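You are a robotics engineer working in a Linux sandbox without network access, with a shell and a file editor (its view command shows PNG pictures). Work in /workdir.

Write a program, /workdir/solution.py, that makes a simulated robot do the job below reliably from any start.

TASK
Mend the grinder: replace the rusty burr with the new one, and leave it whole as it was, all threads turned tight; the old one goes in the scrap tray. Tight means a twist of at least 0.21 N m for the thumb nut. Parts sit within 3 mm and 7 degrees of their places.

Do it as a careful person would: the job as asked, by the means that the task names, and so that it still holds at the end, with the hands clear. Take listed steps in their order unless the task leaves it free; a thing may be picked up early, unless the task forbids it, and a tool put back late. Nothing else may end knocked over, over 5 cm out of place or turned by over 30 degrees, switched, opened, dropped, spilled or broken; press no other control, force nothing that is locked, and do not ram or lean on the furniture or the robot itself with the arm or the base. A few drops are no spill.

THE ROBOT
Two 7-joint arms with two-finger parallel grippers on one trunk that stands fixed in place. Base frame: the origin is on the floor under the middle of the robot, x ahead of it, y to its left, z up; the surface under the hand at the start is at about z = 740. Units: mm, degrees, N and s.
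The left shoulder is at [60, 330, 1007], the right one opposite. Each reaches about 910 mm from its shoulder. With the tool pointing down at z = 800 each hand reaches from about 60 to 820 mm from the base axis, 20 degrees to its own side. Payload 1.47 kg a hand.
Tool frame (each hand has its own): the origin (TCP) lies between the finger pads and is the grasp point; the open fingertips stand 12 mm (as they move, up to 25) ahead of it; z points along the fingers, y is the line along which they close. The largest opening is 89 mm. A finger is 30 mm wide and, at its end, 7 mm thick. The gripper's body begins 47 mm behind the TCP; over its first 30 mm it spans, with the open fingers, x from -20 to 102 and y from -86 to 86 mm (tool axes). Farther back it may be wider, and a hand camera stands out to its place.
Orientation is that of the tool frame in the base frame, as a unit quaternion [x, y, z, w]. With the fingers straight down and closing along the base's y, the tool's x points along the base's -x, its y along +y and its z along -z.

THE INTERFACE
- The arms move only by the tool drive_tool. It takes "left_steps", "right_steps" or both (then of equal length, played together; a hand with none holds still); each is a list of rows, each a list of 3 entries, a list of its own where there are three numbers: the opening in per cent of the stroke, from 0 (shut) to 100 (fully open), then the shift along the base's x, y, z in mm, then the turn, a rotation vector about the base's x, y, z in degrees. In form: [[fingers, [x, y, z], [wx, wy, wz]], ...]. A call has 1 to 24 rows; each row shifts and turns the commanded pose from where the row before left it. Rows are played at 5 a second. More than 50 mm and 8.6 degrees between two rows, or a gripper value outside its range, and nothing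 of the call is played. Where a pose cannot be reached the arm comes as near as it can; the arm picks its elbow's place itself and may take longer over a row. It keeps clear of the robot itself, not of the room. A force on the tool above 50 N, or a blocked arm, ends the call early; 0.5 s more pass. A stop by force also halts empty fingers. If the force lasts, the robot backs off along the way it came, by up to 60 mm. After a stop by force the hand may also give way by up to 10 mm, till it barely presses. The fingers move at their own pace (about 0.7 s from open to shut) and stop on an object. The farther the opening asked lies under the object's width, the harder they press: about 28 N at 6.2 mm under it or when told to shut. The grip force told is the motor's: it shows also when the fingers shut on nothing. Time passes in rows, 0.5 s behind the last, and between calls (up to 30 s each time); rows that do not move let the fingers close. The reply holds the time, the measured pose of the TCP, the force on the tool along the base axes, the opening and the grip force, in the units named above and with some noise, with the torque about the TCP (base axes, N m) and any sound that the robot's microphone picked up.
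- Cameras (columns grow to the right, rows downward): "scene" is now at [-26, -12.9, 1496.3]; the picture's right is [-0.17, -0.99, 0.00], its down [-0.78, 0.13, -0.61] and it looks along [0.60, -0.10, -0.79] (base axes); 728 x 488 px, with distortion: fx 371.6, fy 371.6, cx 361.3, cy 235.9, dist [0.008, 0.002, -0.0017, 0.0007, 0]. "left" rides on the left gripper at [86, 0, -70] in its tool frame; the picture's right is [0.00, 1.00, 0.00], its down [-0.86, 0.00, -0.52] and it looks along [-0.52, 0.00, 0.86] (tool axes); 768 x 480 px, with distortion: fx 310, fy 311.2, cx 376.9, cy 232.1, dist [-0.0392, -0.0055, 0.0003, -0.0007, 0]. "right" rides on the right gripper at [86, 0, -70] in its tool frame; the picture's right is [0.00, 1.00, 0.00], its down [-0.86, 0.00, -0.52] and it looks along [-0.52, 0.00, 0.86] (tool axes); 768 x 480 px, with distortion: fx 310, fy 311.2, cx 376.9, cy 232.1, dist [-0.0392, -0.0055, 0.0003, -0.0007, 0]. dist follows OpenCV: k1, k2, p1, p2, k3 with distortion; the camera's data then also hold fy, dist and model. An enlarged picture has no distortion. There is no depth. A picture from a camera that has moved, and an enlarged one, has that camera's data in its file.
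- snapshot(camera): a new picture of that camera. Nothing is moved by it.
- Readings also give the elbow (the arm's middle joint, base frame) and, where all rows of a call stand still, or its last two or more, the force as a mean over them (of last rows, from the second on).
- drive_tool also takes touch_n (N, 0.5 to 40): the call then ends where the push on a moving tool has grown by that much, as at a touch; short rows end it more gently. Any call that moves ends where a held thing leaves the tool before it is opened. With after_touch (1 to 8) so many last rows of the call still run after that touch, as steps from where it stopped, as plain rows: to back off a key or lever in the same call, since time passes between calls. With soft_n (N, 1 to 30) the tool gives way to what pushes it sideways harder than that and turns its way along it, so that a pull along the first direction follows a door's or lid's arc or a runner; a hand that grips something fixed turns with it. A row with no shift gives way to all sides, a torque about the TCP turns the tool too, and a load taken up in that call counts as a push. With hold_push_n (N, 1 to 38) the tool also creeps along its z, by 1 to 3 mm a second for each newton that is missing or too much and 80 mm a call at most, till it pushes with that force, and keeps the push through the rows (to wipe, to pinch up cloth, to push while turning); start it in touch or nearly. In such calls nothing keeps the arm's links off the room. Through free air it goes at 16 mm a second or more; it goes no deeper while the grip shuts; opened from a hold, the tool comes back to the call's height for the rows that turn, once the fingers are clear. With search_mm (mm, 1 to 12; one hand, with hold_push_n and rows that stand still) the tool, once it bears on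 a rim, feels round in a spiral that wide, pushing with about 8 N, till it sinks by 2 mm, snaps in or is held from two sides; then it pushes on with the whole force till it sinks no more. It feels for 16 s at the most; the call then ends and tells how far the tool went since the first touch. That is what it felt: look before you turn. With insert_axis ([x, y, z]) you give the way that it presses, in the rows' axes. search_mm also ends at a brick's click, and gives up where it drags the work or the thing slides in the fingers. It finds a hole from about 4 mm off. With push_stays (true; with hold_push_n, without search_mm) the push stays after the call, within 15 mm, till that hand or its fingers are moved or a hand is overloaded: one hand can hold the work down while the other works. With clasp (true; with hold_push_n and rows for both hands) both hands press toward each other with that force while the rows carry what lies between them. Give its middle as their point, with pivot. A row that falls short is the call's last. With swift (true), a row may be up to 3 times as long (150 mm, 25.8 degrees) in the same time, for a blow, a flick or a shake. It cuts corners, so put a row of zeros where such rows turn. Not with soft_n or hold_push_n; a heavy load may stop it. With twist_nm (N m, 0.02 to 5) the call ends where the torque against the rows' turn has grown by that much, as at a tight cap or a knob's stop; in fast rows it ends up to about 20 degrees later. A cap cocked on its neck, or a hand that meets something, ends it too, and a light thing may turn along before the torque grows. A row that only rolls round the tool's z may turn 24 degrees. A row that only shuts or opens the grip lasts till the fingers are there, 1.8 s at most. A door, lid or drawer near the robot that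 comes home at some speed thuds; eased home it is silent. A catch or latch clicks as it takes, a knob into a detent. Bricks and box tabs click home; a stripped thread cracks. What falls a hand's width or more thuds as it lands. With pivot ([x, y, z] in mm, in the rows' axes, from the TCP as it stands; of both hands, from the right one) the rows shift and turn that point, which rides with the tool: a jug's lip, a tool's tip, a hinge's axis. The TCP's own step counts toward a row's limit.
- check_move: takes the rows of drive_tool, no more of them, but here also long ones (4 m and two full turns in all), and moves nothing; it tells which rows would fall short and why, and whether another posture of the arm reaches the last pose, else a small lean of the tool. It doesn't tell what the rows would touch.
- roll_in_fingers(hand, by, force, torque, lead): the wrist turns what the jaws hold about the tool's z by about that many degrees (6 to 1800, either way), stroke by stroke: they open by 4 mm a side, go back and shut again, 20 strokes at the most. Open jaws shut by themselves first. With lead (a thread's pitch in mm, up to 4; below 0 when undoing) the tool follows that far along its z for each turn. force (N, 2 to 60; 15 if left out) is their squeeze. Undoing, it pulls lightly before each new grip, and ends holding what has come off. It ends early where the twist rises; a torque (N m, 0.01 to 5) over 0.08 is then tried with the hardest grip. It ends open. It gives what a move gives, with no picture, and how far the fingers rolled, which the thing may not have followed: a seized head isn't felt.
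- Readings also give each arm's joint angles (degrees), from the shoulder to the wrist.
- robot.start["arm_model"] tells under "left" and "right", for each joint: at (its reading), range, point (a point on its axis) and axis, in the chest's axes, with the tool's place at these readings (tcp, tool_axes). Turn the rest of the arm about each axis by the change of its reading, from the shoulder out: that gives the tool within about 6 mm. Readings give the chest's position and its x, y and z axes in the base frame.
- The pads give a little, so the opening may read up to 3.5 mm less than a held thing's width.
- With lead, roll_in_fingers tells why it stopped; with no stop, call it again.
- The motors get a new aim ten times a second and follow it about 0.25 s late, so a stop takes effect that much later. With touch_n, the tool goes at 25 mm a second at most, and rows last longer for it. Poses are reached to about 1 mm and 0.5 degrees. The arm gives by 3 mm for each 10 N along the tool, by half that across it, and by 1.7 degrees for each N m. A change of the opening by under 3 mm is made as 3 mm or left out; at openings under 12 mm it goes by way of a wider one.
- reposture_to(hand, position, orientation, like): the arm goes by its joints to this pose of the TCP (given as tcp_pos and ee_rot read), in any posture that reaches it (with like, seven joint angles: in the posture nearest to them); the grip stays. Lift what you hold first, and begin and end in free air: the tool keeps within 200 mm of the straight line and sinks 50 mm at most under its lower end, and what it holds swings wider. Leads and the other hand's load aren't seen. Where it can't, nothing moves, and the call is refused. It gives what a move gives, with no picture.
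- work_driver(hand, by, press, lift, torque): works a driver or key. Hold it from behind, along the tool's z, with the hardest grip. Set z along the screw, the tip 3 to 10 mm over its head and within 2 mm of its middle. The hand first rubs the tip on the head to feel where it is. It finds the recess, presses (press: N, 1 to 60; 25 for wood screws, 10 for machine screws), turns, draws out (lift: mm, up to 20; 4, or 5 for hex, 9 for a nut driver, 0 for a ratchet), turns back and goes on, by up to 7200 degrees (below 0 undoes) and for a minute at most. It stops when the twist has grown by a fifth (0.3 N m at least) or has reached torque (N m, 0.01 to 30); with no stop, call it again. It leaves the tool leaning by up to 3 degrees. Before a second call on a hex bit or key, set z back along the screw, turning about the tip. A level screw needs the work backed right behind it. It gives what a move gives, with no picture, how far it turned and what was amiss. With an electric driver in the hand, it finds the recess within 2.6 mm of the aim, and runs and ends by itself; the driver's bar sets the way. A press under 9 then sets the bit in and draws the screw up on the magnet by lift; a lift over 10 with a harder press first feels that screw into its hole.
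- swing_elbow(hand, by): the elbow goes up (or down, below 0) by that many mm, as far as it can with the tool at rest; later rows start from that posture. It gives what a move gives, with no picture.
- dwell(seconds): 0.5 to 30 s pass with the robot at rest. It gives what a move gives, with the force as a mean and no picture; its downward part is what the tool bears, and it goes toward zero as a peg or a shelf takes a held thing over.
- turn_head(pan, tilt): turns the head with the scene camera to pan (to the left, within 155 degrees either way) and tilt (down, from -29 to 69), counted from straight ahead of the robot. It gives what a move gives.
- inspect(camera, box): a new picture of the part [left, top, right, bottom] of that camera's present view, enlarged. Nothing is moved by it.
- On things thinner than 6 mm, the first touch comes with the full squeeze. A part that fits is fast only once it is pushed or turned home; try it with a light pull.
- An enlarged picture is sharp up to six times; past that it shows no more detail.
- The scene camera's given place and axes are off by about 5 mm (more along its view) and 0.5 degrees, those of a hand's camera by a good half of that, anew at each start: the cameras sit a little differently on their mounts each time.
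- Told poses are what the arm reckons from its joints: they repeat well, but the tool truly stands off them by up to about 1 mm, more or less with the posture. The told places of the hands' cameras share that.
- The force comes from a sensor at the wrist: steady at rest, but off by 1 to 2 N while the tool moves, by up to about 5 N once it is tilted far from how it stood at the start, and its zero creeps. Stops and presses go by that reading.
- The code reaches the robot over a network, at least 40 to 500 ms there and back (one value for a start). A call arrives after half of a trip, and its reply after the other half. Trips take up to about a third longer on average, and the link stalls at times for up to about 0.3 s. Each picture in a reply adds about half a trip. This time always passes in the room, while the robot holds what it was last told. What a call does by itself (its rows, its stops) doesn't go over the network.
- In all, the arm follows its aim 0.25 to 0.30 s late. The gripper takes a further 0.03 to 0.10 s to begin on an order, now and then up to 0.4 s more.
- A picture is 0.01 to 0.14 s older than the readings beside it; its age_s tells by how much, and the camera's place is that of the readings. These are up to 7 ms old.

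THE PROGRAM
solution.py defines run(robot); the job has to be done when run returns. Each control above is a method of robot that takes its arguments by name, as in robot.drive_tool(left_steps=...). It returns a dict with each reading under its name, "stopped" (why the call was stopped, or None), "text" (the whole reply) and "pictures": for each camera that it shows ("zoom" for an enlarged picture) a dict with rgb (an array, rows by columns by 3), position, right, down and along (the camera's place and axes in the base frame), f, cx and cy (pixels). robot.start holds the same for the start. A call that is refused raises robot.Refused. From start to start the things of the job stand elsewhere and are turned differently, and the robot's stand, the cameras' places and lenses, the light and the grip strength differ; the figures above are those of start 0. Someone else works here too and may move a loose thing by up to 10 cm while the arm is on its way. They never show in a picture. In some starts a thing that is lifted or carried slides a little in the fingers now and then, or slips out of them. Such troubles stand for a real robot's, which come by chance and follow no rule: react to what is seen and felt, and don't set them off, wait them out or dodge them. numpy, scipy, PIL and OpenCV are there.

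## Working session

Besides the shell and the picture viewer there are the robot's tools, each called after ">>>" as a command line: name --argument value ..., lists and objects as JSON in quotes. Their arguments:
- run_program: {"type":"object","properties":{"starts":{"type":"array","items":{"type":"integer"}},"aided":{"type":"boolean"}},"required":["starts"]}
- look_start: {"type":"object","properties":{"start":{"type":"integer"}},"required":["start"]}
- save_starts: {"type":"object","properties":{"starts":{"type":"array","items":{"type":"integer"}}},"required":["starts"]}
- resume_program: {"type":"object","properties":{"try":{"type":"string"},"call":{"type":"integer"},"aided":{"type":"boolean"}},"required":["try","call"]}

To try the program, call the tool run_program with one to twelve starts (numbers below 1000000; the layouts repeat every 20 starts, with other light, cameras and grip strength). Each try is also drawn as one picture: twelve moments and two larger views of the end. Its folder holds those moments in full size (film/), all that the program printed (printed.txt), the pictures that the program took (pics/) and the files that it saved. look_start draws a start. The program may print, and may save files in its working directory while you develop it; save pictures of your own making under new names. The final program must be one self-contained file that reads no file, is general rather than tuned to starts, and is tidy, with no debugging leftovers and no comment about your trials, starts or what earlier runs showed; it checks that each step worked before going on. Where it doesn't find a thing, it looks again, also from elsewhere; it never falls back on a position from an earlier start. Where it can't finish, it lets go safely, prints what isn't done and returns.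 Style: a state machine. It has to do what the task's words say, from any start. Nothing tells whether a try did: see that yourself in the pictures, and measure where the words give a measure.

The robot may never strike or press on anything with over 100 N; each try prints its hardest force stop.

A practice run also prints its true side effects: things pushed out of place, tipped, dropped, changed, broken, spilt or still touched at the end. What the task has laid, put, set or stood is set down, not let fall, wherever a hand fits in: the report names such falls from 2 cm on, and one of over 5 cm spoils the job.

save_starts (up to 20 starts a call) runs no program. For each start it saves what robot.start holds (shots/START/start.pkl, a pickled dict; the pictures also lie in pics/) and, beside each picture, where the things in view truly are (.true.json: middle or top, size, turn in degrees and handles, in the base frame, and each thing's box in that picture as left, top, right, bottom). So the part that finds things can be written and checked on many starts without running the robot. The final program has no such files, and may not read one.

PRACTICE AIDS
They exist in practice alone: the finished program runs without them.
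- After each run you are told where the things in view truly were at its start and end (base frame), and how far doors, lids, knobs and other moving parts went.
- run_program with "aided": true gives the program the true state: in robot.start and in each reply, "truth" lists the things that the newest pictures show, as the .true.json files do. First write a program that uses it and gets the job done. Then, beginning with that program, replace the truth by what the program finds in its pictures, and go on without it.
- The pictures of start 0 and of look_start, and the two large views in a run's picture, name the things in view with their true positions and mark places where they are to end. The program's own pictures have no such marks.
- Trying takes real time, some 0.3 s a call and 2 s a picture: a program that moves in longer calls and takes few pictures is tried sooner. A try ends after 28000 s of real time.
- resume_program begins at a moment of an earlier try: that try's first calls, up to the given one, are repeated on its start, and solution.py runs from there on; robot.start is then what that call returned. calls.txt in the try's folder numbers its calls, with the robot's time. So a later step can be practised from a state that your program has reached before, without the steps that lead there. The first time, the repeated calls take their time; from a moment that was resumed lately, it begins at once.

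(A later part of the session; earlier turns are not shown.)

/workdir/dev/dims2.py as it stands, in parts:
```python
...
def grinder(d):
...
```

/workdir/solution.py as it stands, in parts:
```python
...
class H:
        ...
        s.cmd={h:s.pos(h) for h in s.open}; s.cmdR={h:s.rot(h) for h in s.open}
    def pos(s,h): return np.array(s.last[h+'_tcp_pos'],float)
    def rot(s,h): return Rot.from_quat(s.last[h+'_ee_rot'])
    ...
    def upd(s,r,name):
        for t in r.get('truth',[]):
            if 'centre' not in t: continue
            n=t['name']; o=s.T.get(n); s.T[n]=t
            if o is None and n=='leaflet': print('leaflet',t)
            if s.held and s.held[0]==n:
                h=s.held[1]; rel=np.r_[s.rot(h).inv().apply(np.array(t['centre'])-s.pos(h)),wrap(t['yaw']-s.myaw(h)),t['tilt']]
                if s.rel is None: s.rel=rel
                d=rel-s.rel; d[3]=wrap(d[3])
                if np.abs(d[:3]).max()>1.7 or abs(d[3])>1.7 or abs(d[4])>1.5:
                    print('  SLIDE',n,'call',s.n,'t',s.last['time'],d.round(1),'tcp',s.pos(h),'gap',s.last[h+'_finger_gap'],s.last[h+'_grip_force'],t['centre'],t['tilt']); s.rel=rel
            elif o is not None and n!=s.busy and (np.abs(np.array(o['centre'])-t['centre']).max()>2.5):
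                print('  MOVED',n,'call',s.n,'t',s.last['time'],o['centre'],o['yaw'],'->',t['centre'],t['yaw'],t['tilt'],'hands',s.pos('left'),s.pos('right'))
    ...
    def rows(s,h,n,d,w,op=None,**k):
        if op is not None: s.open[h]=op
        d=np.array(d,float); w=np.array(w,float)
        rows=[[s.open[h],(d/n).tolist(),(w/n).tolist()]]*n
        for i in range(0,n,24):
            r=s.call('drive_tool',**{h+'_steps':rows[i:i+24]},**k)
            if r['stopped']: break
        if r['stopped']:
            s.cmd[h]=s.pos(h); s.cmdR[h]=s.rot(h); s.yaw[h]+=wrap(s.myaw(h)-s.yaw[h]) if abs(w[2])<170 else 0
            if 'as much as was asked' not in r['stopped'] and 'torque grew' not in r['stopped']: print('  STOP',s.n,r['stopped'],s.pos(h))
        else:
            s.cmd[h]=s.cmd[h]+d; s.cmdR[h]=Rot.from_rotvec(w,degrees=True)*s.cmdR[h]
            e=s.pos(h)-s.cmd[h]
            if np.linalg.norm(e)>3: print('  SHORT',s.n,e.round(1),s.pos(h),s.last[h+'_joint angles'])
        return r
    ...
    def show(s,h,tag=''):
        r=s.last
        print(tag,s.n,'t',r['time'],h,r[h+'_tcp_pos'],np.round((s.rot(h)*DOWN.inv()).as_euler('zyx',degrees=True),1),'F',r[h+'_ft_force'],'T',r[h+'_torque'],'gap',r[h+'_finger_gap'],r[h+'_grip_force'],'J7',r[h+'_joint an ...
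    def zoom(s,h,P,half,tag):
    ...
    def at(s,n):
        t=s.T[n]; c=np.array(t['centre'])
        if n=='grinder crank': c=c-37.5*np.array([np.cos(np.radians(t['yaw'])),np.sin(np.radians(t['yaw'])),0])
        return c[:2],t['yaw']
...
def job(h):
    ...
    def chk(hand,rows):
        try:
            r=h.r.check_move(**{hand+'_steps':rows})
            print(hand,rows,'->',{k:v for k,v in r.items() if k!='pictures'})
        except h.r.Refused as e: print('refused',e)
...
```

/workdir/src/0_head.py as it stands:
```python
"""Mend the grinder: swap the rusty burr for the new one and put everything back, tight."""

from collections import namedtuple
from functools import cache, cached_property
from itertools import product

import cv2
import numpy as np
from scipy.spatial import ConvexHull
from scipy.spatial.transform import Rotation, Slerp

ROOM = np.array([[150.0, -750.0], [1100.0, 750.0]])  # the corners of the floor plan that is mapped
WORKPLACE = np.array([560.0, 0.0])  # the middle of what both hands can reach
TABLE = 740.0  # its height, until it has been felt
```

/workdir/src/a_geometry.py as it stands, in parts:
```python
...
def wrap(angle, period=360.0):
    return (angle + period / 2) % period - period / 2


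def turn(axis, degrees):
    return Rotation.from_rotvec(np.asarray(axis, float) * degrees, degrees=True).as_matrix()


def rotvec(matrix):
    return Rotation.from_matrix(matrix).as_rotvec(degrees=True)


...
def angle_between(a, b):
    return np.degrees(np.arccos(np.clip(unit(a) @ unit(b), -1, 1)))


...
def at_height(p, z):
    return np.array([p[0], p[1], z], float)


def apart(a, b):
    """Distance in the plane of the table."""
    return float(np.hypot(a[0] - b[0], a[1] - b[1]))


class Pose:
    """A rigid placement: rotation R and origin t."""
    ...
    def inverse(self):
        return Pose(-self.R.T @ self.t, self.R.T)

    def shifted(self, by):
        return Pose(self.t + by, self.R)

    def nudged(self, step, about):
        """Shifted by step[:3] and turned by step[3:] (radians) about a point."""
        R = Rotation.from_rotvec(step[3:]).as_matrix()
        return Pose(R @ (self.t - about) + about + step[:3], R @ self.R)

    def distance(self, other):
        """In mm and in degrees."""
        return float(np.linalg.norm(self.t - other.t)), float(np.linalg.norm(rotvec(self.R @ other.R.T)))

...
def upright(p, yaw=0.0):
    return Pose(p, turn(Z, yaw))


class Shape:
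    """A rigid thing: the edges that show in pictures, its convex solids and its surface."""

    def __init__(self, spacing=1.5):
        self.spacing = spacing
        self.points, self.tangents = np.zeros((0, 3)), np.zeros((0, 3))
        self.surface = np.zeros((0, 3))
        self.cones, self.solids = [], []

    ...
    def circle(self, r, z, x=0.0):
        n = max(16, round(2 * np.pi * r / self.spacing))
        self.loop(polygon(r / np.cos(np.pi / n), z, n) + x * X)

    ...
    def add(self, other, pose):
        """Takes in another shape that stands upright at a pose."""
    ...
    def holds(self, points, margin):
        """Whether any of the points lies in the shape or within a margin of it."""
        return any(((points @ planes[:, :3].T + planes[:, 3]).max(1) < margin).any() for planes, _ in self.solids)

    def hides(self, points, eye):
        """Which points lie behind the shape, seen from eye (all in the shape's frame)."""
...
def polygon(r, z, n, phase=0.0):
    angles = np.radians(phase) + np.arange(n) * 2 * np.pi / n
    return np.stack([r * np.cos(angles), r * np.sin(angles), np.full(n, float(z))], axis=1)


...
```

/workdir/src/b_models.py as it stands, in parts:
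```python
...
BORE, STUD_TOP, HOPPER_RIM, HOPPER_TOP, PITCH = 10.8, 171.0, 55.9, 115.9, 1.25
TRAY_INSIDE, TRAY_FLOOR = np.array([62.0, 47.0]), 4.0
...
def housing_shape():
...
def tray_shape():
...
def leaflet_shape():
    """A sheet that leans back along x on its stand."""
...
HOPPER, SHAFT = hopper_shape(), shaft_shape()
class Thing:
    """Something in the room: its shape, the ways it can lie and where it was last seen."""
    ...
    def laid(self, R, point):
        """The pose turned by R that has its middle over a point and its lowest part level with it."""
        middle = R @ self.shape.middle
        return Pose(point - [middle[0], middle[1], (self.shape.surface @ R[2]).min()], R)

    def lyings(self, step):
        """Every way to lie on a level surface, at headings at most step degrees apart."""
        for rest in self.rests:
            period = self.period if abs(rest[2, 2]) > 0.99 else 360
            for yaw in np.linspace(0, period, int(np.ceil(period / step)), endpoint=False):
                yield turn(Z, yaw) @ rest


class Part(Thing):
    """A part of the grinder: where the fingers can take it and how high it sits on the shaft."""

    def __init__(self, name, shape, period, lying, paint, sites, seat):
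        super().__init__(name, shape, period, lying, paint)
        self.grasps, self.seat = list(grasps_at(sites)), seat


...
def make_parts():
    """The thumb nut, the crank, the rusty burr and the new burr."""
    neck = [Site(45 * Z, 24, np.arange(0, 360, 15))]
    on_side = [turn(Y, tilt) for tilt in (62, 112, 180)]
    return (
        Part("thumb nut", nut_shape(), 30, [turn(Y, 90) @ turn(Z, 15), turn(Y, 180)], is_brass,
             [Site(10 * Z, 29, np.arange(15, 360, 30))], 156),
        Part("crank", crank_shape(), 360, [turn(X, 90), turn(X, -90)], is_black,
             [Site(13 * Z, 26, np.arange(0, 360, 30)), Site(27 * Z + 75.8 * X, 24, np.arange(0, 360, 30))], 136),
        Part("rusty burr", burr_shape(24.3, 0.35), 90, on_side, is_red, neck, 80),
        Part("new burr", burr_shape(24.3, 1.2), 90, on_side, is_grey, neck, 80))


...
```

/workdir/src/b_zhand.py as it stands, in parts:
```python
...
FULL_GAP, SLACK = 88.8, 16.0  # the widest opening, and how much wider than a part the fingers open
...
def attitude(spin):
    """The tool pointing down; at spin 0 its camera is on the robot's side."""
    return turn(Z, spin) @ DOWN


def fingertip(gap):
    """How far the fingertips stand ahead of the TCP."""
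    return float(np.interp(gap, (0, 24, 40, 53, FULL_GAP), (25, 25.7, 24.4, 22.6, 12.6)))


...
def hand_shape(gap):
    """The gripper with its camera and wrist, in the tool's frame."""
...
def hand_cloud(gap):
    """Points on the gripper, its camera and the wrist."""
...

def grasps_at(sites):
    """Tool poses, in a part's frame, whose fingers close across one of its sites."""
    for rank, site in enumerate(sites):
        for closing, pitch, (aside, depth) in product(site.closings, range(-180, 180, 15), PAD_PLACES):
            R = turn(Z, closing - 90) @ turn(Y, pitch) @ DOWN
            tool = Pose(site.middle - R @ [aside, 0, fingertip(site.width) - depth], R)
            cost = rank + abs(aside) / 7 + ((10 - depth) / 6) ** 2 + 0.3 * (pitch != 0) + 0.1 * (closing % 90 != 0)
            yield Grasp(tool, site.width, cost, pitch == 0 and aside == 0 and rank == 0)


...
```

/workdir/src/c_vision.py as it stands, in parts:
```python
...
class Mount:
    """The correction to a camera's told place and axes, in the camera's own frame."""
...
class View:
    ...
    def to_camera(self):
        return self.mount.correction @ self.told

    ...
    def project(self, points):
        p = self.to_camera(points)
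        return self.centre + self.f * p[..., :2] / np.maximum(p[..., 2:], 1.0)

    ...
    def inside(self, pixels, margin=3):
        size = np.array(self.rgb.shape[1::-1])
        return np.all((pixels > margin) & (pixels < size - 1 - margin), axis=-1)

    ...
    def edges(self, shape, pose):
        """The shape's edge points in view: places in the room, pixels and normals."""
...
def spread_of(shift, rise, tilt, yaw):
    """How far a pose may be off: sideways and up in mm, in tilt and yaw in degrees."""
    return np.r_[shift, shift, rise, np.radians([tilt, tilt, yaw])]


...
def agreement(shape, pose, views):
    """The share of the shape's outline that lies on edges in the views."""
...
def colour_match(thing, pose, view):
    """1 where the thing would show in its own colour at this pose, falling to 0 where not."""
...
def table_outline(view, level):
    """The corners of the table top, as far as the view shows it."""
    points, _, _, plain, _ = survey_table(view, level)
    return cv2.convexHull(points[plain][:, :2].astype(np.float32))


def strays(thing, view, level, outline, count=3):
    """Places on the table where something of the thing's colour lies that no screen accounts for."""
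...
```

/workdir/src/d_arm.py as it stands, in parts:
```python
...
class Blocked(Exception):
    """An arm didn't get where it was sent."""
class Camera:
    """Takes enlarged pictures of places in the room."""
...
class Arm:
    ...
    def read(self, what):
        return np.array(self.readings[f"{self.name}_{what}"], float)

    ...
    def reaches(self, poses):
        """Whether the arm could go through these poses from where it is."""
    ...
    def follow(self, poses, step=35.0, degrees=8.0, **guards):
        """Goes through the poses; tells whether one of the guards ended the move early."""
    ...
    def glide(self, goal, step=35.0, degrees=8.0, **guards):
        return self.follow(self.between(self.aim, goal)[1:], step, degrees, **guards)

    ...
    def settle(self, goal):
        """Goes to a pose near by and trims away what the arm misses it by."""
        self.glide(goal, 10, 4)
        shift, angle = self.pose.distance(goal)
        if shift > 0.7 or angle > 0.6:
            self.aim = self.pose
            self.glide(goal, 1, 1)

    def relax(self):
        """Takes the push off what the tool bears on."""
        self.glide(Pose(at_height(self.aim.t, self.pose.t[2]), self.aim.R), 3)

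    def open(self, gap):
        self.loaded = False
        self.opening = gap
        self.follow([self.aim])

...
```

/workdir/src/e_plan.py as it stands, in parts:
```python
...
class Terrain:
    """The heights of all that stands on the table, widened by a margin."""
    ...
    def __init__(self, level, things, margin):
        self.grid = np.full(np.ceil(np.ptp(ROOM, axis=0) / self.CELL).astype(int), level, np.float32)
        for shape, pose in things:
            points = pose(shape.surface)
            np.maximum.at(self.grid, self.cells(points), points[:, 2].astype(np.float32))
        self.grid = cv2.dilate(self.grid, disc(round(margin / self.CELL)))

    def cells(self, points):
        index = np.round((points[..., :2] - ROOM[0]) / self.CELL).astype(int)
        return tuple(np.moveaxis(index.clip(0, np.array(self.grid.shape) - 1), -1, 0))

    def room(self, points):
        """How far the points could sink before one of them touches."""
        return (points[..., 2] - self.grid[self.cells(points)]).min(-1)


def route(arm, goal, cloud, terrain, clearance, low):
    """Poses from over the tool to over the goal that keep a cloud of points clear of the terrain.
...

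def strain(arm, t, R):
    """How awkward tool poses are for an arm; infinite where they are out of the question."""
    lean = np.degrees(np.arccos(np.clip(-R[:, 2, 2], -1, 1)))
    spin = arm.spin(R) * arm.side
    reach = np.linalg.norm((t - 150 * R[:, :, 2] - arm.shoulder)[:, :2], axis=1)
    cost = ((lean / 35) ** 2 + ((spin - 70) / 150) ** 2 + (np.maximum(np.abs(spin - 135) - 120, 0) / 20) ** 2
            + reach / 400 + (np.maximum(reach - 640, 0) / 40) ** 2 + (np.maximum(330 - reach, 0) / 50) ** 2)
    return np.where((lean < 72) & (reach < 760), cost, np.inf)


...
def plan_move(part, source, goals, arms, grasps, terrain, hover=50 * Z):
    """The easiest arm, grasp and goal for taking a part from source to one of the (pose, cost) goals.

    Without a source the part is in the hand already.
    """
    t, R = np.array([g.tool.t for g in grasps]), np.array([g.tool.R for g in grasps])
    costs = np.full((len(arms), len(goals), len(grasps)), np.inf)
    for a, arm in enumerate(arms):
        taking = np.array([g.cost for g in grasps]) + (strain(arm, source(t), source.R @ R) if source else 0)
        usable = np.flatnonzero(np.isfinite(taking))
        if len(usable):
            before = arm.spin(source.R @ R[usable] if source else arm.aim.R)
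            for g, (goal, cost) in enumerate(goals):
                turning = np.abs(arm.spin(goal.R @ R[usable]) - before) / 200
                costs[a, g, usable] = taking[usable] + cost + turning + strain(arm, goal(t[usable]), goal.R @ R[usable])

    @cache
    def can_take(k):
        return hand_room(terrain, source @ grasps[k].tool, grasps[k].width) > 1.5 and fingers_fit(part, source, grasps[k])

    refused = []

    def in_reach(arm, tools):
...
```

```bash
cd /workdir && python - <<'EOF'
s=open('src/e_plan.py').read()
s=s.replace('''        self.grid = np.full(''','''        self.level = level
        self.grid = np.full(''')
s=s.replace('''def strain(arm, t, R):
    """How awkward tool poses are for an arm; infinite where they are out of the question."""
''','''def strain(arm, t, R, level):
    """How awkward tool poses are for an arm; infinite where they are out of the question."""
    over_table = t[:, 2] + (R[:, 2] @ HAND_CORNERS.T).min(1) > level + 1.5
''').replace("return np.where((lean < 72) & (reach < 760), cost, np.inf)","return np.where(over_table & (lean < 72) & (reach < 760), cost, np.inf)")
s=s.replace("strain(arm, source(t), source.R @ R) if source else 0)","strain(arm, source(t), source.R @ R, terrain.level) if source else 0)")
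s=s.replace('''                costs[a, g, usable] = taking[usable] + cost + turning + strain(arm, goal(t[usable]), goal.R @ R[usable])''','''                placing = strain(arm, goal(t[usable]), goal.R @ R[usable], terrain.level)
                costs[a, g, usable] = taking[usable] + turning + placing + cost''')
open('src/e_plan.py','w').write(s)
s=open('src/b_zhand.py').read()
s=s.replace('''def grasps_at(sites):''','''HAND_CORNERS = hand_cloud(29)[ConvexHull(hand_cloud(29)).vertices]


def grasps_at(sites):''')
open('src/b_zhand.py','w').write(s)
EOF
cat > src/f_world.py <<'EOF'
# ----------------------------------------------------------------------------- the workbench

class Failed(Exception):
    """The job can't be finished."""


class Bench:
    """What is known of the table and of the things on it."""

    def __init__(self):
        self.level, self.outline = TABLE, None
        self.nut, self.crank, self.rusty, self.new = self.parts = make_parts()
        self.grinder = Thing("grinder", housing_shape(), 90)
        self.tray = Thing("scrap tray", tray_shape(), 180, paint=is_red)
        self.leaflet = Thing("leaflet", leaflet_shape(), 360, paint=is_grey)
        self.crank_yaw = 0.0

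    def standing(self, without=None):
        """(shape, pose) of everything whose place is known."""
        things = (self.grinder, self.tray, self.leaflet, *self.parts)
        return [(thing.shape, thing.pose) for thing in things if thing.pose and thing is not without]

    def terrain(self, margin, without=None):
        return Terrain(self.level, self.standing(without), margin)

    def on_axis(self, height):
        return self.grinder.pose.t + height * Z

    def on_shaft(self, part):
        x, y, z = part.pose.t - self.grinder.pose.t
        return part.pose.tilt < 12 and np.hypot(x, y) < 4 and part.seat - 12 < z < STUD_TOP

    def seated(self, part):
        if not (part.pose and self.on_shaft(part)):
            return False
        turned = 0 if part is self.nut else abs(wrap(part.pose.yaw - self.crank_yaw, part.period))
        return abs(part.pose.t[2] - self.on_axis(part.seat)[2]) < 2.5 and part.pose.tilt < 6 and turned < 6

    def on_table(self, part):
        return bool(part.pose) and part.bottom < self.level + TRAY_FLOOR + 5

    def in_tray(self, part):
        return self.on_table(part) and np.all(np.abs(self.tray.pose.inverse()(part.middle)[:2]) < TRAY_INSIDE - 10)

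    def seats(self, part):
        """The (pose, cost) goals in which the part sits on the shaft."""
        return [(upright(self.on_axis(part.seat), self.crank_yaw + yaw), 0) for yaw in range(0, 360, part.period)]

    def tray_places(self, part):
        middle = self.tray.pose.t + TRAY_FLOOR * Z
        return [(part.laid(turn(Z, yaw) @ rest, middle), 0.2 * rank)
                for rank, rest in enumerate(part.rests) for yaw in range(0, 360, 30)]

    def table_places(self, part, arms, count=3):
        """Goals on free spots near the grinder that both arms reach; the more upright the better."""
        terrain = self.terrain(4, without=part)
        free = cv2.distanceTransform((terrain.grid < self.level + 1).astype(np.uint8), cv2.DIST_L2, 5) * terrain.CELL
        spots = np.array(list(product(*(np.arange(low, high, 20.0) for low, high in ROOM.T))))
        edge = np.array([cv2.pointPolygonTest(self.outline, tuple(spot), True) for spot in spots])
        reach = np.max([np.linalg.norm(spots - arm.shoulder[:2], axis=1) for arm in arms], axis=0)
        offset = spots - self.grinder.pose.t[:2]
        cost = (np.linalg.norm(offset, axis=1) + 0.3 * offset[:, 0] + 4 * np.maximum(reach - 620, 0)
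                + 6 * np.maximum(part.shape.radius + 85 - free[terrain.cells(spots)], 0) + 6 * np.maximum(110 - edge, 0))
        goals = []
        for rank in range(count):
            spot = at_height(spots[cost.argmin()], self.level)
            cost[np.linalg.norm(spots - spot[:2], axis=1) < 90] = np.inf
            goals += [(part.laid(turn(Z, self.crank_yaw + yaw) @ rest, spot), rank + Pose(R=rest).tilt / 6)
                      for rest in part.rests for yaw in range(0, 360, 30)]
        return goals
EOF
cat > src/g_job.py <<'EOF'
# ----------------------------------------------------------------------------- the job

SURE = 0.42  # the least score at which a close look counts as having seen a part
TIGHT, TWIST = 0.21, 0.34  # N m: what the thumb nut needs, and what it is given
STROKE = 240  # degrees of one turn of the wrist at the nut


class Job:
    """The state machine. Each state is a method that returns the next one."""

    def __init__(self, robot):
        self.robot, self.bench = robot, Bench()
        readings = dict(robot.start)
        self.arms = [Arm(robot, readings, "left", 1), Arm(robot, readings, "right", -1)]
        self.head = Camera(robot, "scene", Mount(5, 0.5))
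        self.arm = self.arms[0]
        self.part = self.errand = self.plan = self.hold = None
        self.tight, self.nut_stuck, self.moves = True, False, 0

    def run(self):
        state, mishaps = self.survey, 0
        while state:
            try:
                state = state()
            except Slipped:
                print(f"The {self.part.name} slipped out of the fingers.")
                state = self.recover
            except (Blocked, self.robot.Refused) as trouble:
                print(f"Trouble: {trouble}")
                mishaps += 1
                state = self.back_off if mishaps < 6 else self.give_up
            except Failed as reason:
                print(f"Giving up: {reason}.")
                state = self.give_up

    # ------------------------------------------------------------------ states: getting ready

    def survey(self):
        """Finds the grinder, the leaflet and the tray with the head's camera."""
        bench = self.bench
        for arm in self.arms:
            arm.glide(arm.rest)
        view = self.head.look(polygon(400, bench.level, 12) + at_height(WORKPLACE, 0) + 50 * X, 0, [])
        bench.outline = table_outline(self.head.look(ROOM_CORNERS, 0, []), bench.level)
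        for thing in (bench.grinder, bench.leaflet, bench.tray):
            thing.pose = self.sweep(thing, view)
            view.screens = bench.standing()
        if not bench.grinder.pose:
            raise Failed("the grinder was not found")
        return self.calibrate

    def calibrate(self):
        """Each hand's camera circles the grinder, which pins down both the grinder and the camera."""
        bench = self.bench
        rough = bench.grinder.pose
        for arm in sorted(self.arms, key=lambda arm: -apart(arm.shoulder, rough.t)):
            self.use(arm)
            views = []
            for spin, height in ((15, 250), (195, 250), (105, 225)):
                self.travel(Pose(bench.on_axis(height), attitude(spin * arm.side)))
                views.append(self.look(bench.grinder.pose(polygon(85, 140, 12)), 15))
            self.align_camera(views)
            if not bench.crank.pose:
                self.read_stack(views)
                self.refine_camera(views, rise=8)
                self.feel_height()
            self.refine_camera(views, rise=0.1)
        shift = bench.grinder.pose.t - rough.t
        self.head.mount.correction = Pose(-self.head.full.told.R @ shift)
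        for thing in (bench.leaflet, bench.tray):
            thing.pose = thing.pose and thing.pose.shifted(shift)
        return self.choose

    def choose(self):
        """Picks the next step from where the parts are."""
        bench = self.bench
        nut, crank, rusty, new = bench.parts
        if not bench.tray.pose:
            self.find_tray()
        if not bench.in_tray(rusty):
            todo = [(part, "table") for part in (nut, crank) if not bench.on_table(part)] + [(rusty, "tray")]
        else:
            todo = [(part, "shaft") for part in (new, crank) if not bench.seated(part)]
            todo += [] if bench.seated(nut) and self.tight else [(nut, "table" if self.nut_stuck else "shaft")]
        if not todo:
            return self.finish
        lost = [part for part in bench.parts if not part.pose]
        self.part, self.errand = (lost[0], None) if lost else todo[0]
        self.moves += 1
        if self.moves > 60:
            raise Failed("too many tries")
        return self.find if lost else self.take

    def find(self):
        """Looks for a part whose place isn't known: from here, from the head, then from all round."""
        part, bench = self.part, self.bench
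        for _ in range(2):
            tried = []
            for view in self.outlooks():
                for place in strays(part, view, bench.level, bench.outline):
                    if all(apart(place, other) > 25 for other in tried):
                        tried.append(place)
                        if self.examine(place):
                            return self.choose
                if part.pose:
                    return self.choose
            if self.search_hopper() or (bench.tray.pose and self.examine(bench.tray.pose.t + TRAY_FLOOR * Z)):
                return self.choose
        raise Failed(f"the {part.name} was not found")

    # ------------------------------------------------------------------ states: moving a part

    def take(self):
        """Comes down on the part, looking again on the way, and grips it."""
        part, bench = self.part, self.bench
        screwing = part is bench.nut and bench.on_shaft(part)
        self.plan = self.plan_for(self.errand, self.arms, part.grasps, self.source())
        self.use(self.plan.arm)
        arm, grasp = self.arm, self.plan.grasp
        self.travel((self.source() @ grasp.tool).shifted(50 * Z), grasp.width + SLACK)
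        for height in (50, 0):
            before = self.source()
            bumped = height == 0 and arm.glide((before @ grasp.tool), 5, 2, touch_n=6)
            seen = self.confirm()
            if bumped or not seen or np.greater(self.source().distance(before), (6 if height else 3, 10)).any():
                arm.rise(60 - height)
                return self.choose
            arm.settle((self.source() @ grasp.tool).shifted(height * Z))
        if screwing:
            return self.screw if self.errand == "shaft" else self.unscrew
        return self.lift if self.clasp(grasp.width) else self.recover

    def unscrew(self):
        """Turns the nut back stroke by stroke until a light pull lifts it off."""
        self.tight = self.nut_stuck = False
        for _ in range(24):
            if not self.regrip_nut(+1):
                return self.recover
            self.turn_nut(STROKE, 22)
            if not self.arm.rise(12, 1.2, touch_n=7):
                self.part.pose = self.arm.pose @ self.hold
                return self.lift
            self.arm.rise(-3)
        raise Failed("the thumb nut doesn't come off")

    def lift(self):
        """Lifts the part straight up until it is free."""
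        bench, arm = self.bench, self.arm
        free = bench.on_axis(STUD_TOP + 12)[2] if bench.on_shaft(self.part) else self.part.bottom + 30
        by = free - self.part.bottom
        if arm.rise(max(by, 1), 5, touch_n=18):
            arm.relax()
            self.let_go()
            return self.check
        return self.carry

    def carry(self):
        """Takes the held part to over its goal."""
        arm, bench = self.arm, self.bench
        self.measure_hold()
        held = self.plan.grasp._replace(tool=self.hold.inverse())
        self.plan = self.plan_for(self.errand, [arm], [held], None)
        goal = self.plan.goal
        mounting = apart(goal.t, bench.on_axis(0)) < 1
        hover = STUD_TOP + 12 - self.part.seat if mounting else 30
        self.travel((goal @ held.tool).shifted(hover * Z))
        if mounting:
            return self.mount
        if self.errand == "tray" and apart(goal(self.part.shape.middle), bench.tray.pose.t) < 5 and self.tray_moved():
            return self.carry
        return self.set_down

    def set_down(self):
        """Lowers the part until it stands on the table or in the tray."""
        arm, tool = self.arm, self.plan.goal @ self.hold.inverse()
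        if not arm.glide(tool.shifted(8 * Z), 5, touch_n=5):
            arm.glide(tool.shifted(-8 * Z), 1.6, touch_n=2.5)
        arm.relax()
        self.let_go()
        return self.check

    def mount(self):
        """Lines the held part up with the shaft and lets it down until it sits."""
        arm, part, bench = self.arm, self.part, self.bench
        above = (STUD_TOP + 5 - part.seat) * Z
        for twist in (0, 0, 2.5, -2.5, 5, -5):
            self.measure_hold(with_hopper=True)
            seat = upright(bench.on_axis(part.seat), self.plan.goal.yaw + twist)
            tool = seat @ self.hold.inverse()
            arm.settle(tool.shifted(above))
            arm.glide(tool.shifted(-3 * Z), 1.6 if part is bench.nut else 3, touch_n=4 if part is bench.nut else 10)
            arm.relax()
            part.pose = arm.pose @ self.hold
            if part.pose.t[2] - seat.t[2] < (11 if part is bench.nut else 2.5):
                if part is bench.nut:
                    return self.screw
                self.let_go()
                return self.check
            arm.glide(at_level(arm.aim, tool.t[2] + above[2] + 7), 5, touch_n=25)
        self.errand = "table"
        return self.carry

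    def screw(self):
        """Turns the nut on stroke by stroke until it meets the crank."""
        for _ in range(20):
            if not self.regrip_nut(-1):
                return self.recover
            if self.turn_nut(-STROKE, 12, twist_nm=0.1):
                return self.tighten
        self.nut_stuck = True
        self.let_go()
        return self.check

    def tighten(self):
        """Turns the nut on in small steps until the twist is felt to be enough."""
        arm = self.arm
        if not self.regrip_nut(-1):
            return self.recover
        twist = 0.0
        for _ in range(30):
            arm.glide(Pose(arm.aim.t, turn(Z, -2.5) @ arm.aim.R), degrees=1.3)
            twist = arm.read("torque")[2] - self.idle_twist
            if twist > TWIST:
                break
        self.tight = twist > TIGHT + 0.04
        self.let_go()
        if self.confirm():
            self.nut_stuck = not self.bench.seated(self.part)
        return self.choose

    def check(self):
        """Looks at where the part has come to rest."""
        self.confirm()
        return self.choose

    # ------------------------------------------------------------------ states: trouble and the end

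    def recover(self):
        """After a slip or an empty grip: waits for the part to lie still, and backs away to look."""
        arm, part, bench = self.arm, self.part, self.bench
        at_grinder = apart(arm.pose.t, bench.on_axis(0)) < HOPPER_RIM + 30
        part.pose = None
        arm.open(60)
        self.robot.dwell(seconds=3)
        arm.glide(at_level(arm.aim, max(arm.aim.t[2], bench.level + 200)), 20)
        if at_grinder:
            self.search_hopper()
        return self.choose

    def back_off(self):
        """After an arm was held up: gets clear, and goes on with what it holds."""
        if self.arm.loaded:
            self.errand = "table"
            return self.lift
        self.arm.rise(40)
        self.travel(self.arm.rest)
        return self.choose if self.bench.crank.pose or self.moves else self.survey

    def give_up(self):
        """Puts down what is held, if that can be done, and withdraws."""
        try:
            if self.arm.loaded:
                self.arm.glide(at_level(self.arm.aim, self.bench.level), 3, touch_n=3)
                self.let_go()
            self.travel(self.arm.rest)
        except (Slipped, Blocked, self.robot.Refused):
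            print("The arm could not withdraw.")
        self.report()

    def finish(self):
        self.travel(self.arm.rest)
        self.report()

    def report(self):
        bench = self.bench
        steps = {"the rusty burr in the scrap tray": bench.tray.pose and bench.in_tray(bench.rusty),
                 "the new burr on the shaft": bench.seated(bench.new),
                 "the crank on the shaft": bench.seated(bench.crank),
                 "the thumb nut on and tight": bench.seated(bench.nut) and self.tight}
        undone = [step for step, done in steps.items() if not done]
        print("Not done: " + ", ".join(undone) + "." if undone else "The grinder is mended.")

    # ------------------------------------------------------------------ moving

    def use(self, arm):
        """Changes hands; the idle one waits out of the way."""
        if arm is not self.arm:
            self.travel(self.arm.rest)
            self.arm = arm

    def travel(self, goal, gap=None):
        """Moves the working hand to a pose, up and over whatever is in the way."""
        arm, bench = self.arm, self.bench
        if arm.pose.distance(goal) < (1, 1):
            return
        if arm.loaded:
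            cloud = np.vstack([hand_cloud(round(arm.gap)), self.hold(self.part.shape.surface)])
            terrain, over, step = bench.terrain(16, without=self.part), 30, 22
        else:
            arm.opening = gap or 60
            cloud, terrain, over, step = hand_cloud(60), bench.terrain(24), 70, 35
        terrain.grid = np.maximum(terrain.grid, bench.level + over - 12)
        path = route(arm, goal, cloud, terrain, 12, low=arm.loaded)
        if path[0].t[2] > arm.aim.t[2] + 8:
            arm.glide(path[0], step)
        arm.follow(path[1:], step)
        if path[-1].t[2] > goal.t[2] + 0.5:
            arm.glide(goal, 12)

    def source(self):
        """The pose by which to take the part; on the shaft that is true to the shaft."""
        part = self.part
        if self.bench.on_shaft(part):
            return upright(at_height(self.bench.on_axis(0), part.pose.t[2]), part.pose.yaw)
        return part.pose

    def plan_for(self, errand, arms, grasps, source):
        """A plan for the errand, or else for a place on the table from which it can be done."""
        part, bench = self.part, self.bench
        terrain = bench.terrain(2, without=part)
        square = [grasp for grasp in grasps if grasp.square]
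        if source and bench.on_shaft(part):
            grasps = square
        plan = None
        if errand == "shaft" and square:
            plan = plan_move(part, source, bench.seats(part), arms, square, terrain)
        elif errand == "tray":
            plan = plan_move(part, source, bench.tray_places(part), arms, grasps, terrain)
        plan = plan or plan_move(part, source, bench.table_places(part, self.arms), arms, grasps, terrain)
        if not plan:
            raise Failed(f"there is no way to move the {part.name}")
        return plan

    def clasp(self, width):
        """Grips the part and notes how it lies in the hand."""
        if not self.arm.grip(width):
            return False
        self.hold = self.arm.pose.inverse() @ self.part.pose
        return True

    def let_go(self):
        arm = self.arm
        self.part.pose = arm.pose @ self.hold
        arm.open(arm.gap + SLACK)
        arm.rise(50)

    def regrip_nut(self, way):
        """Lets go of the nut, winds the wrist back for a stroke that way (+1 undoes) and grips again."""
        arm, nut, bench = self.arm, self.part, self.bench
        width = self.plan.grasp.width
        if arm.loaded:
            nut.pose = arm.pose @ self.hold
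        arm.open(width + SLACK)
        spin = 135 * arm.side - way * STROKE / 2
        spin += wrap(nut.pose.yaw + 15 - spin, 30)
        tool = Pose(bench.on_axis(nut.seat + 2 + fingertip(width)), attitude(spin))
        arm.glide(Pose(tool.t, attitude(arm.spin(arm.aim.R))), 3, 3)
        arm.glide(tool, degrees=22)
        arm.settle(tool)
        self.idle_twist = arm.read("torque")[2]
        nut.pose = self.source()
        return self.clasp(width)

    def turn_nut(self, by, pace, **guards):
        """One stroke that follows the thread."""
        arm = self.arm
        goal = Pose(arm.aim.t + PITCH * by / 360 * Z, attitude(arm.spin(arm.aim.R) + by))
        return arm.glide(goal, degrees=pace, **guards)

    def feel_height(self):
        """Touches the top of the nut with shut fingers, which tells the height of the table."""
        arm, bench = self.arm, self.bench
        top = Pose(bench.on_axis(STUD_TOP + fingertip(0)), arm.aim.R)
        arm.open(0)
        arm.glide(top.shifted(22 * Z), 15)
        if not arm.glide(top.shifted(-12 * Z), 1.5, touch_n=3):
            raise Failed("the top of the grinder was not felt")
        rise = arm.pose.t[2] - top.t[2]
        arm.rise(30)
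        for thing in (bench.grinder, *bench.parts):
            thing.pose = thing.pose and thing.pose.shifted(rise * Z)
        bench.level = bench.grinder.pose.t[2]
        arm.camera.mount.correction = arm.camera.mount.correction.shifted(-rise * arm.camera.full.told.R[:, 2])

    # ------------------------------------------------------------------ looking

    def look(self, points, margin, without=None):
        """A picture by the working hand's camera; its own fingers are among the screens."""
        arm = self.arm
        fingers = (hand_shape(max(round(arm.gap) - 1, 0)), arm.pose)
        return arm.camera.look(points, margin, self.bench.standing(without) + [fingers])

    def sweep(self, thing, view):
        """The pose of a big upright thing anywhere on the table, if it is in the view."""
        bench = self.bench
        cell = 1.2 * thing.shape.spacing
        half = 40 if thing is bench.leaflet else thing.period / 2
        yaws = np.arange(-half, half, np.degrees(3.5 * cell / thing.shape.radius))
        places = [np.array([x, y, bench.level]) for x, y in product(*(np.arange(*span, 36 * cell) for span in ROOM.T))]
        guesses = [[thing.laid(turn(Z, yaw), place) for yaw in yaws] for place in places
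                   if view.inside(view.project(place)) and cv2.pointPolygonTest(bench.outline, place[:2], False) > 0]
        pose, score = match(thing, guesses, [view], 24 * cell, cell, spread_of(20, 2, 0.3, 8), keep=5)
        return upright(at_height(pose.t, bench.level), pose.yaw) if score > SURE else None

    def align_camera(self, views):
        """Brings the camera roughly into line: opposite views miss the hopper by opposite amounts."""
        bench, mount = self.bench, self.arm.camera.mount
        seen = []
        for view in views[:2]:
            view.screens = view.screens[-1:]
            seen.append(match(Thing("hopper", HOPPER, 360), [[bench.grinder.pose]], [view], 35, 1.5,
                              spread_of(5, 0.1, 0.1, 0.1)))
        views[2].screens = views[2].screens[-1:]
        (first, second), scores = zip(*seen)
        if min(scores) < 0.15:
            raise Blocked("the hopper isn't where it was seen")
        middle = at_height((first.t + second.t) / 2, bench.level)
        mount.correction = mount.correction.shifted(views[0].to_camera.R @ at_height(first.t - middle, 0))
        shift = middle - bench.grinder.pose.t
        pose, _ = fit(HOPPER, bench.grinder.pose.shifted(shift), views, spread_of(3, 0.1, 0.01, 0.01), mount=mount)
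        self.move_grinder(pose.t)

    def read_stack(self, views):
        """Finds how the crank, the nut and the rusty burr are turned on the shaft."""
        bench = self.bench
        for part in (bench.crank, bench.nut, bench.rusty):
            yaws = bench.crank_yaw + np.arange(0, 1 if part is bench.rusty else part.period, 3)
            guesses = [[upright(bench.on_axis(part.seat), yaw) for yaw in yaws]]
            pose, score = match(part, guesses, views, 1.5, 1.2, spread_of(1, 1, 0.3, 3))
            if score < 0.25:
                raise Failed(f"the {part.name} was not seen on the grinder")
            part.pose = upright(bench.on_axis(part.seat), pose.yaw)
            bench.crank_yaw = bench.crank.pose.yaw

    def refine_camera(self, views, rise):
        """Fits the camera's mount and the whole grinder to the views together."""
        bench, whole = self.bench, Shape(1.5)
        origin = Pose(bench.grinder.pose.t)
        whole.add(HOPPER, Pose())
        for part in (bench.rusty, bench.crank, bench.nut):
            whole.add(part.shape, origin.inverse() @ part.pose)
        pose, _ = fit(whole, origin, views, spread_of(3, rise, 0.01, 1), (2, 1.5, 1, 0.8, 0.6, 0.5, 0.4, 0.4),
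                      self.arm.camera.mount)
        self.move_grinder(pose.t)

    def move_grinder(self, to):
        """Corrects the grinder's place, and with it the places of the parts on its shaft."""
        bench = self.bench
        shift = to - bench.grinder.pose.t
        for thing in [part for part in bench.parts if part.pose and bench.on_shaft(part)] + [bench.grinder]:
            thing.pose = thing.pose.shifted(shift)

    def sight_hopper(self, view):
        """Trims the grinder's place to what this camera sees from here."""
        bench, screens = self.bench, view.screens
        view.screens = [screen for screen in screens if screen[0] is not bench.grinder.shape]
        pose, score = fit(HOPPER, bench.grinder.pose, [view], spread_of(1, 0.01, 0.01, 0.01), (1.5, 1, 0.7, 0.5))
        view.screens = screens
        if score > SURE and apart(pose.t, bench.grinder.pose.t) < 2.5:
            self.move_grinder(at_height(pose.t, bench.level))

    def confirm(self):
        """Looks at the part where it should be; updates its pose, or forgets it if it isn't there."""
        part, bench = self.part, self.bench
        points = part.pose(part.shape.sparse)
        if bench.on_shaft(part):
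            view = self.look(np.vstack([points, bench.grinder.pose(HOPPER.points)]), 6, without=part)
            self.sight_hopper(view)
            guesses = [[self.source().shifted(dz * Z) for dz in (0, -2, 2, -4, 4, -7, 7)]]
            pose, score = match(part, guesses, [view], 0.5, 0.8, spread_of(0.3, 3, 2, 4))
        else:
            view = self.look(points, 14, without=part)
            pose, score = match(part, [part.turned((0, -4, 4, -8, 8))], [view], 8, 0.8, spread_of(3, 0.5, 2, 6))
        part.pose = pose if score > SURE else None
        return score > SURE

    def measure_hold(self, with_hopper=False):
        """Looks at how the part lies in the fingers."""
        arm, part, bench = self.arm, self.part, self.bench
        part.pose = arm.pose @ self.hold
        points = part.pose(part.shape.sparse)
        view = self.look(np.vstack([points, bench.grinder.pose(HOPPER.points)]) if with_hopper else points, 8, without=part)
        grip = arm.pose(15 * Z)
        guesses = [pose.nudged(np.r_[0, 0, 0, np.radians(pitch) * arm.pose.R[:, 1]], grip)
                   for pose in part.turned((0, -4, 4, -8, 8)) for pitch in (0, -5, 5, -12, 12)]
        pose, score = match(part, [guesses], [view], 4, 0.8, spread_of(3, 3, 5, 5), keep=4)
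        if score > 0.8 * SURE:
            part.pose, self.hold = pose, arm.pose.inverse() @ pose
        if with_hopper:
            view.screens.append((part.shape, part.pose))
            self.sight_hopper(view)

    def tray_moved(self):
        """Looks at the tray from over it; tells whether it stands elsewhere than was thought."""
        tray = self.bench.tray
        before = tray.pose
        view = self.look(before(tray.shape.sparse), 70, without=tray)
        view.screens = [screen for screen in view.screens if screen[0] is not self.part.shape]
        view.screens.append((self.part.shape, self.arm.pose @ self.hold))
        tray.pose = self.sweep(tray, view)
        if not tray.pose:
            self.errand = "table"
        return not tray.pose or apart(tray.pose.t, before.t) > 8

    def find_tray(self):
        for view in self.outlooks():
            self.bench.tray.pose = self.sweep(self.bench.tray, view)
            if self.bench.tray.pose:
                return
        raise Failed("the scrap tray was not found")

    def outlooks(self):
        """Wide views of the table, one after the other from ever farther away."""
        bench = self.bench
        if self.arm.pose.distance(self.arm.rest)[0] > 50:
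            yield self.look(at_height(self.arm.pose.t, bench.level) + polygon(200, 0, 8), 0)
            self.travel(self.arm.rest)
        yield self.head.look(polygon(400, bench.level, 12) + at_height(WORKPLACE, 0), 0, bench.standing())
        for arm in self.arms:
            for out, spin in ((90, 250), (90, 180), (260, 20), (420, 20)):
                place = bench.on_axis(330) + [-out / 4, out * arm.side, 0]
                self.use(arm)
                if arm.reaches([Pose(place, attitude(spin * arm.side))]):
                    self.travel(Pose(place, attitude(spin * arm.side)))
                    yield self.look(at_height(place, bench.level) + polygon(260, 0, 8), 0)

    def viewpoints(self, target, height, apart_by=80):
        """Arms and tool poses over a point, those first from which the camera sees most round it."""
        bench, options = self.bench, []
        around = target + polygon(25, 0, 8)
        terrain = bench.terrain(24)
        for arm, spin in product(self.arms, range(15, 270, 20)):
            tool = Pose(target + height * Z, attitude(spin * arm.side))
            lift = max(12 - terrain.room(tool(hand_cloud(60))), 0)
            tool = tool.shifted(lift * Z)
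            eye = tool(arm.camera.from_carrier.inverse().t)
            hidden = np.any([shape.hides(pose.inverse()(around), pose.inverse()(eye))
                             for shape, pose in bench.standing()], axis=0).mean()
            cost = strain(arm, tool.t[None], tool.R[None], bench.level)[0] + 8 * hidden + lift / 60
            options.append((cost + 0.5 * (arm is not self.arm), arm, tool))
        taken = []
        for cost, arm, tool in sorted(options, key=lambda option: option[0]):
            fresh = all(angle_between(tool.R[:, 0], other.R[:, 0]) > apart_by for other in taken)
            if np.isfinite(cost) and fresh and arm.reaches([tool]):
                taken.append(tool)
                self.use(arm)
                self.travel(tool)
                yield

    def examine(self, place):
        """Looks closely at a place for the part, lying in any of its ways."""
        part = self.part
        guesses = [[part.laid(R, place) for R in part.lyings(np.degrees(3.5 / part.shape.radius))]]
        for _ in islice(self.viewpoints(place + 15 * Z, 125), 2):
            view = self.look([place + 15 * Z], part.shape.radius + 45)
            pose, score = match(part, guesses, [view], 15 + part.shape.radius * 0.7, 1.3, spread_of(4, 0.7, 2, 8), keep=6)
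            if score > SURE:
                part.pose = pose
                return True
            if score < 0.5 * SURE:
                break
        return False

    def search_hopper(self):
        """Looks from three sides for the part on the shaft or lying anyhow in the hopper."""
        part, bench = self.part, self.bench
        centre = bench.on_axis(HOPPER_TOP + 15)
        views = [self.look([centre], 60 + part.shape.radius) for _ in islice(self.viewpoints(centre + 45 * Z, 95), 3)]
        if not views:
            return False
        threaded = [[upright(bench.on_axis(height), bench.crank_yaw + yaw) for height in np.arange(part.seat, STUD_TOP, 3)
                     for yaw in np.arange(0, part.period, np.degrees(3.5 / part.shape.radius))]]
        pose, score = match(part, threaded, views, 1, 1.3, spread_of(1, 3, 3, 5))
        if score < SURE:
            terrain, loose = bench.terrain(2), []
            for R in part.tumbles():
                poses = [part.laid(R, centre + offset) for offset in polygon(34, 0, 6)]
                loose.append([pose.shifted(-terrain.room(pose(part.shape.sparse)) * Z) for pose in poses])
            pose, score = match(part, list(zip(*loose)), views, 20, 2, spread_of(6, 10, 15, 15), keep=5)
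        part.pose = pose if score > SURE else None
        return score > SURE


def run(robot):
    Job(robot).run()
EOF
python - <<'EOF'
s=open('/workdir/src/b_models.py').read()
s=s.replace('''class Part(Thing):''','''    def turned(self, angles):
        """Its pose, turned about its own axis by each of the angles."""
        return [self.pose @ Pose(R=turn(Z, angle)) for angle in angles]

    def tumbles(self, step=22):
        """Orientations of every kind, about step degrees apart."""
        rolls = np.arange(0, 360, step) if self.period == 360 else (0,)
        for tilt in np.linspace(0, 180, 180 // step + 1):
            count = max(1, round(360 * np.sin(np.radians(tilt)) / step))
            for yaw, roll in product(np.arange(count) * 360 / count, rolls):
                yield turn(Z, yaw) @ turn(Y, tilt) @ turn(Z, roll)


class Part(Thing):''').replace('''yield turn(Z, yaw) @ rest


    def turned''','''yield turn(Z, yaw) @ rest

    def turned''')
open('/workdir/src/b_models.py','w').write(s)
s=open('/workdir/src/a_geometry.py').read()
s=s.replace('''class Shape:''','''def at_level(pose, z):
    return Pose(at_height(pose.t, z), pose.R)


class Shape:''')
open('/workdir/src/a_geometry.py','w').write(s)
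s=open('/workdir/src/0_head.py').read()
s=s.replace("import product","import islice, product")
s+='ROOM_CORNERS = np.array([[x, y, TABLE] for x, y in product(*ROOM.T)])\n'
open('/workdir/src/0_head.py','w').write(s)
EOF
cat > dev/hook.py <<'EOF'


# ======================================================================= DEV HOOK (not part of the final program)
import time as _time, pickle as _pickle, sys as _sys, traceback as _tb
class _Dev: n=0; job=None; truth={}; k=0; cases=[]; t0=_time.process_time()
_NAMES={'new burr':'burr','crank':'grinder crank'}
def _fmt(p): return 'None' if p is None else '[%.1f %.1f %.1f yaw %.1f tilt %.1f]'%(*p.t,p.yaw,p.tilt)
def _truth(thing):
    t=_Dev.truth.get(_NAMES.get(thing.name,thing.name))
    return '' if not t else ' TRUE %s yaw %s tilt %s'%(t['centre'],t['yaw'],t['tilt'])
class _Robot:
    def __init__(s,r): s._r=r; s.start=r.start; s.Refused=r.Refused
    def __getattr__(s,name):
        f=getattr(s._r,name)
        def g(**k):
            if name=='drive_tool' and _SABOTAGE: k=_SABOTAGE(k)
            r=f(**k); _Dev.n+=1
            for t in r.get('truth',[]):
                if 'centre' in t: _Dev.truth[t['name']]=t
            ex=[l for l in r['text'].split('\n') if l.startswith('heard')]
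            if ex: print('   #%d SOUND'%_Dev.n,ex)
            if name=='check_move' and 'short' in r['text']: print('   #%d'%_Dev.n,r['text'][:170])
            if name=='drive_tool' and (r['stopped'] or _VERBOSE):
                h='left' if 'left_steps' in k else 'right'
                print('   #%d %s'%(_Dev.n,(r['stopped'] or '')[:45]),len(k[h+'_steps']),r[h+'_tcp_pos'],'F',r[h+'_ft_force'],'T',r[h+'_torque'],'gap',r[h+'_finger_gap'],'J7',r[h+'_joint angles'][6])
            return r
        return g
_SABOTAGE=None; _VERBOSE=False
def _save(name,views,items,text):
    ims=[]
    for v in views[:3]:
        im=np.ascontiguousarray(v.rgb[:,:,::-1])
        for sh,p in items:
            if p is not None:
                for q in v.edges(sh,p)[1][::2]: cv2.circle(im,(int(q[0]*8),int(q[1]*8)),8,(255,0,255),-1,cv2.LINE_AA,3)
        cv2.putText(im,text,(5,22),0,0.65,(0,255,255),2); ims.append(cv2.resize(im,(768,480)))
    cv2.imwrite('m%03d_%s.jpg'%(_Dev.k,name),np.hstack(ims),[1,80]); _Dev.k+=1
_match=match
def match(thing,guesses,views,radius,cell,spread,keep=3):
    t=_time.process_time(); who=_sys._getframe(1).f_code.co_name
    pose,score=_match(thing,guesses,views,radius,cell,spread,keep)
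    extra=''
    if pose is not None: extra=' mid %s colour %.2f'%(pose(thing.shape.middle).round(1),colour_match(thing,pose,views[0]))
    print('   m%03d #%d %s %s %.2f %s%s%s (%.1fs)'%(_Dev.k,_Dev.n,who,thing.name,score,_fmt(pose),extra,_truth(thing),_time.process_time()-t))
    _Dev.cases.append(dict(k=_Dev.k,who=who,thing=thing.name,pose=pose and (pose.t,pose.R),score=score,first=(guesses[0][0].t,guesses[0][0].R) if guesses else None,
        truth=dict(_Dev.truth),bench=_bench(),views=[dict(f=v.f,c=v.centre,told=(v.told.t,v.told.R),corr=(v.mount.correction.t,v.mount.correction.R),n=v._n,hand=v._hand) for v in views]))
    _save(who,views,[(thing.shape,pose)],'%d %s %s %.2f'%(_Dev.k,who,thing.name,score))
    return pose,score
def _bench():
    b=_Dev.job.bench
    return {t.name:t.pose and (t.pose.t,t.pose.R) for t in (b.grinder,b.tray,b.leaflet,*b.parts)}
_look=Camera.look
def _look2(self,*a):
    v=_look(self,*a); v._n=_Dev.n; arm=_Dev.job.arm; v._hand=None if self.name=='scene' else (arm.gap,arm.pose.t,arm.pose.R); return v
Camera.look=_look2
def _wrap(name):
    f=getattr(Job,name)
    def g(self):
        print('%s #%d t=%.0f cpu=%.0f %s %s %s'%(name.upper(),_Dev.n,self.arm.readings['time'],_time.process_time()-_Dev.t0,self.arm.name,self.part and self.part.name,self.errand))
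        return f(self)
    setattr(Job,name,g)
for _n in 'survey calibrate find take unscrew lift carry set_down mount screw tighten check recover back_off give_up finish'.split(): _wrap(_n)
_plan=Job.plan_for
def _plan2(self,errand,arms,grasps,source):
    t=_time.process_time(); p=_plan(self,errand,arms,grasps,source); a=p.arm
    d=lambda P:'%s spin %.0f lean %.0f'%(P.t.round(0),a.spin(P.R),180-P.tilt)
    print('   plan',a.name,'from',d(source@p.grasp.tool) if source else '-','to',d(p.goal@p.grasp.tool),'goal',_fmt(p.goal),'cost %.1f'%p.grasp.cost,'(%.1fs)'%(_time.process_time()-t)); return p
Job.plan_for=_plan2
_ref=Job.refine_camera
def _ref2(self,views,rise):
    _ref(self,views,rise); c=self.arm.camera.mount.correction; b=self.bench
    print('   camera',self.arm.name,c.t.round(2),rotvec(c.R).round(2),'grinder',b.grinder.pose.t.round(2),'hopper %.2f'%agreement(HOPPER,b.grinder.pose,views))
    _save('calib',views,[(HOPPER,b.grinder.pose)]+[(p.shape,p.pose) for p in b.parts],'calib')
Job.refine_camera=_ref2
_sh=Job.sight_hopper
def _sh2(self,view):
    a=self.bench.grinder.pose.t; _sh(self,view); print('   hopper trim',(self.bench.grinder.pose.t-a).round(2))
Job.sight_hopper=_sh2
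def run(robot):
    _Dev.job=Job(_Robot(robot))
    try: _Dev.job.run()
    except Exception: print(_tb.format_exc())
    finally: _pickle.dump(_Dev.cases,open('cases.pkl','wb'))
EOF
cat > dev/build.sh <<'EOF'
#!/bin/bash
# usage: build.sh [extra files appended]
cd /workdir
python - "$@" <<'PY'
import sys,glob
s='\n\n'.join(open(f).read().rstrip('\n')+'\n' for f in sorted(glob.glob('src/*.py')))
for f in sys.argv[1:]: s+=open(f).read()
open('solution.py','w').write(s)
compile(s,'solution.py','exec')
PY
EOF
chmod +x dev/build.sh && echo '_VERBOSE=True' > dev/verbose.py && dev/build.sh dev/hook.py dev/verbose.py && wc solution.py; python -m pyflakes solution.py 2>&1 | head
```

```text
 1735  8896 78879 solution.py
python3.13: No module named pyflakes
```

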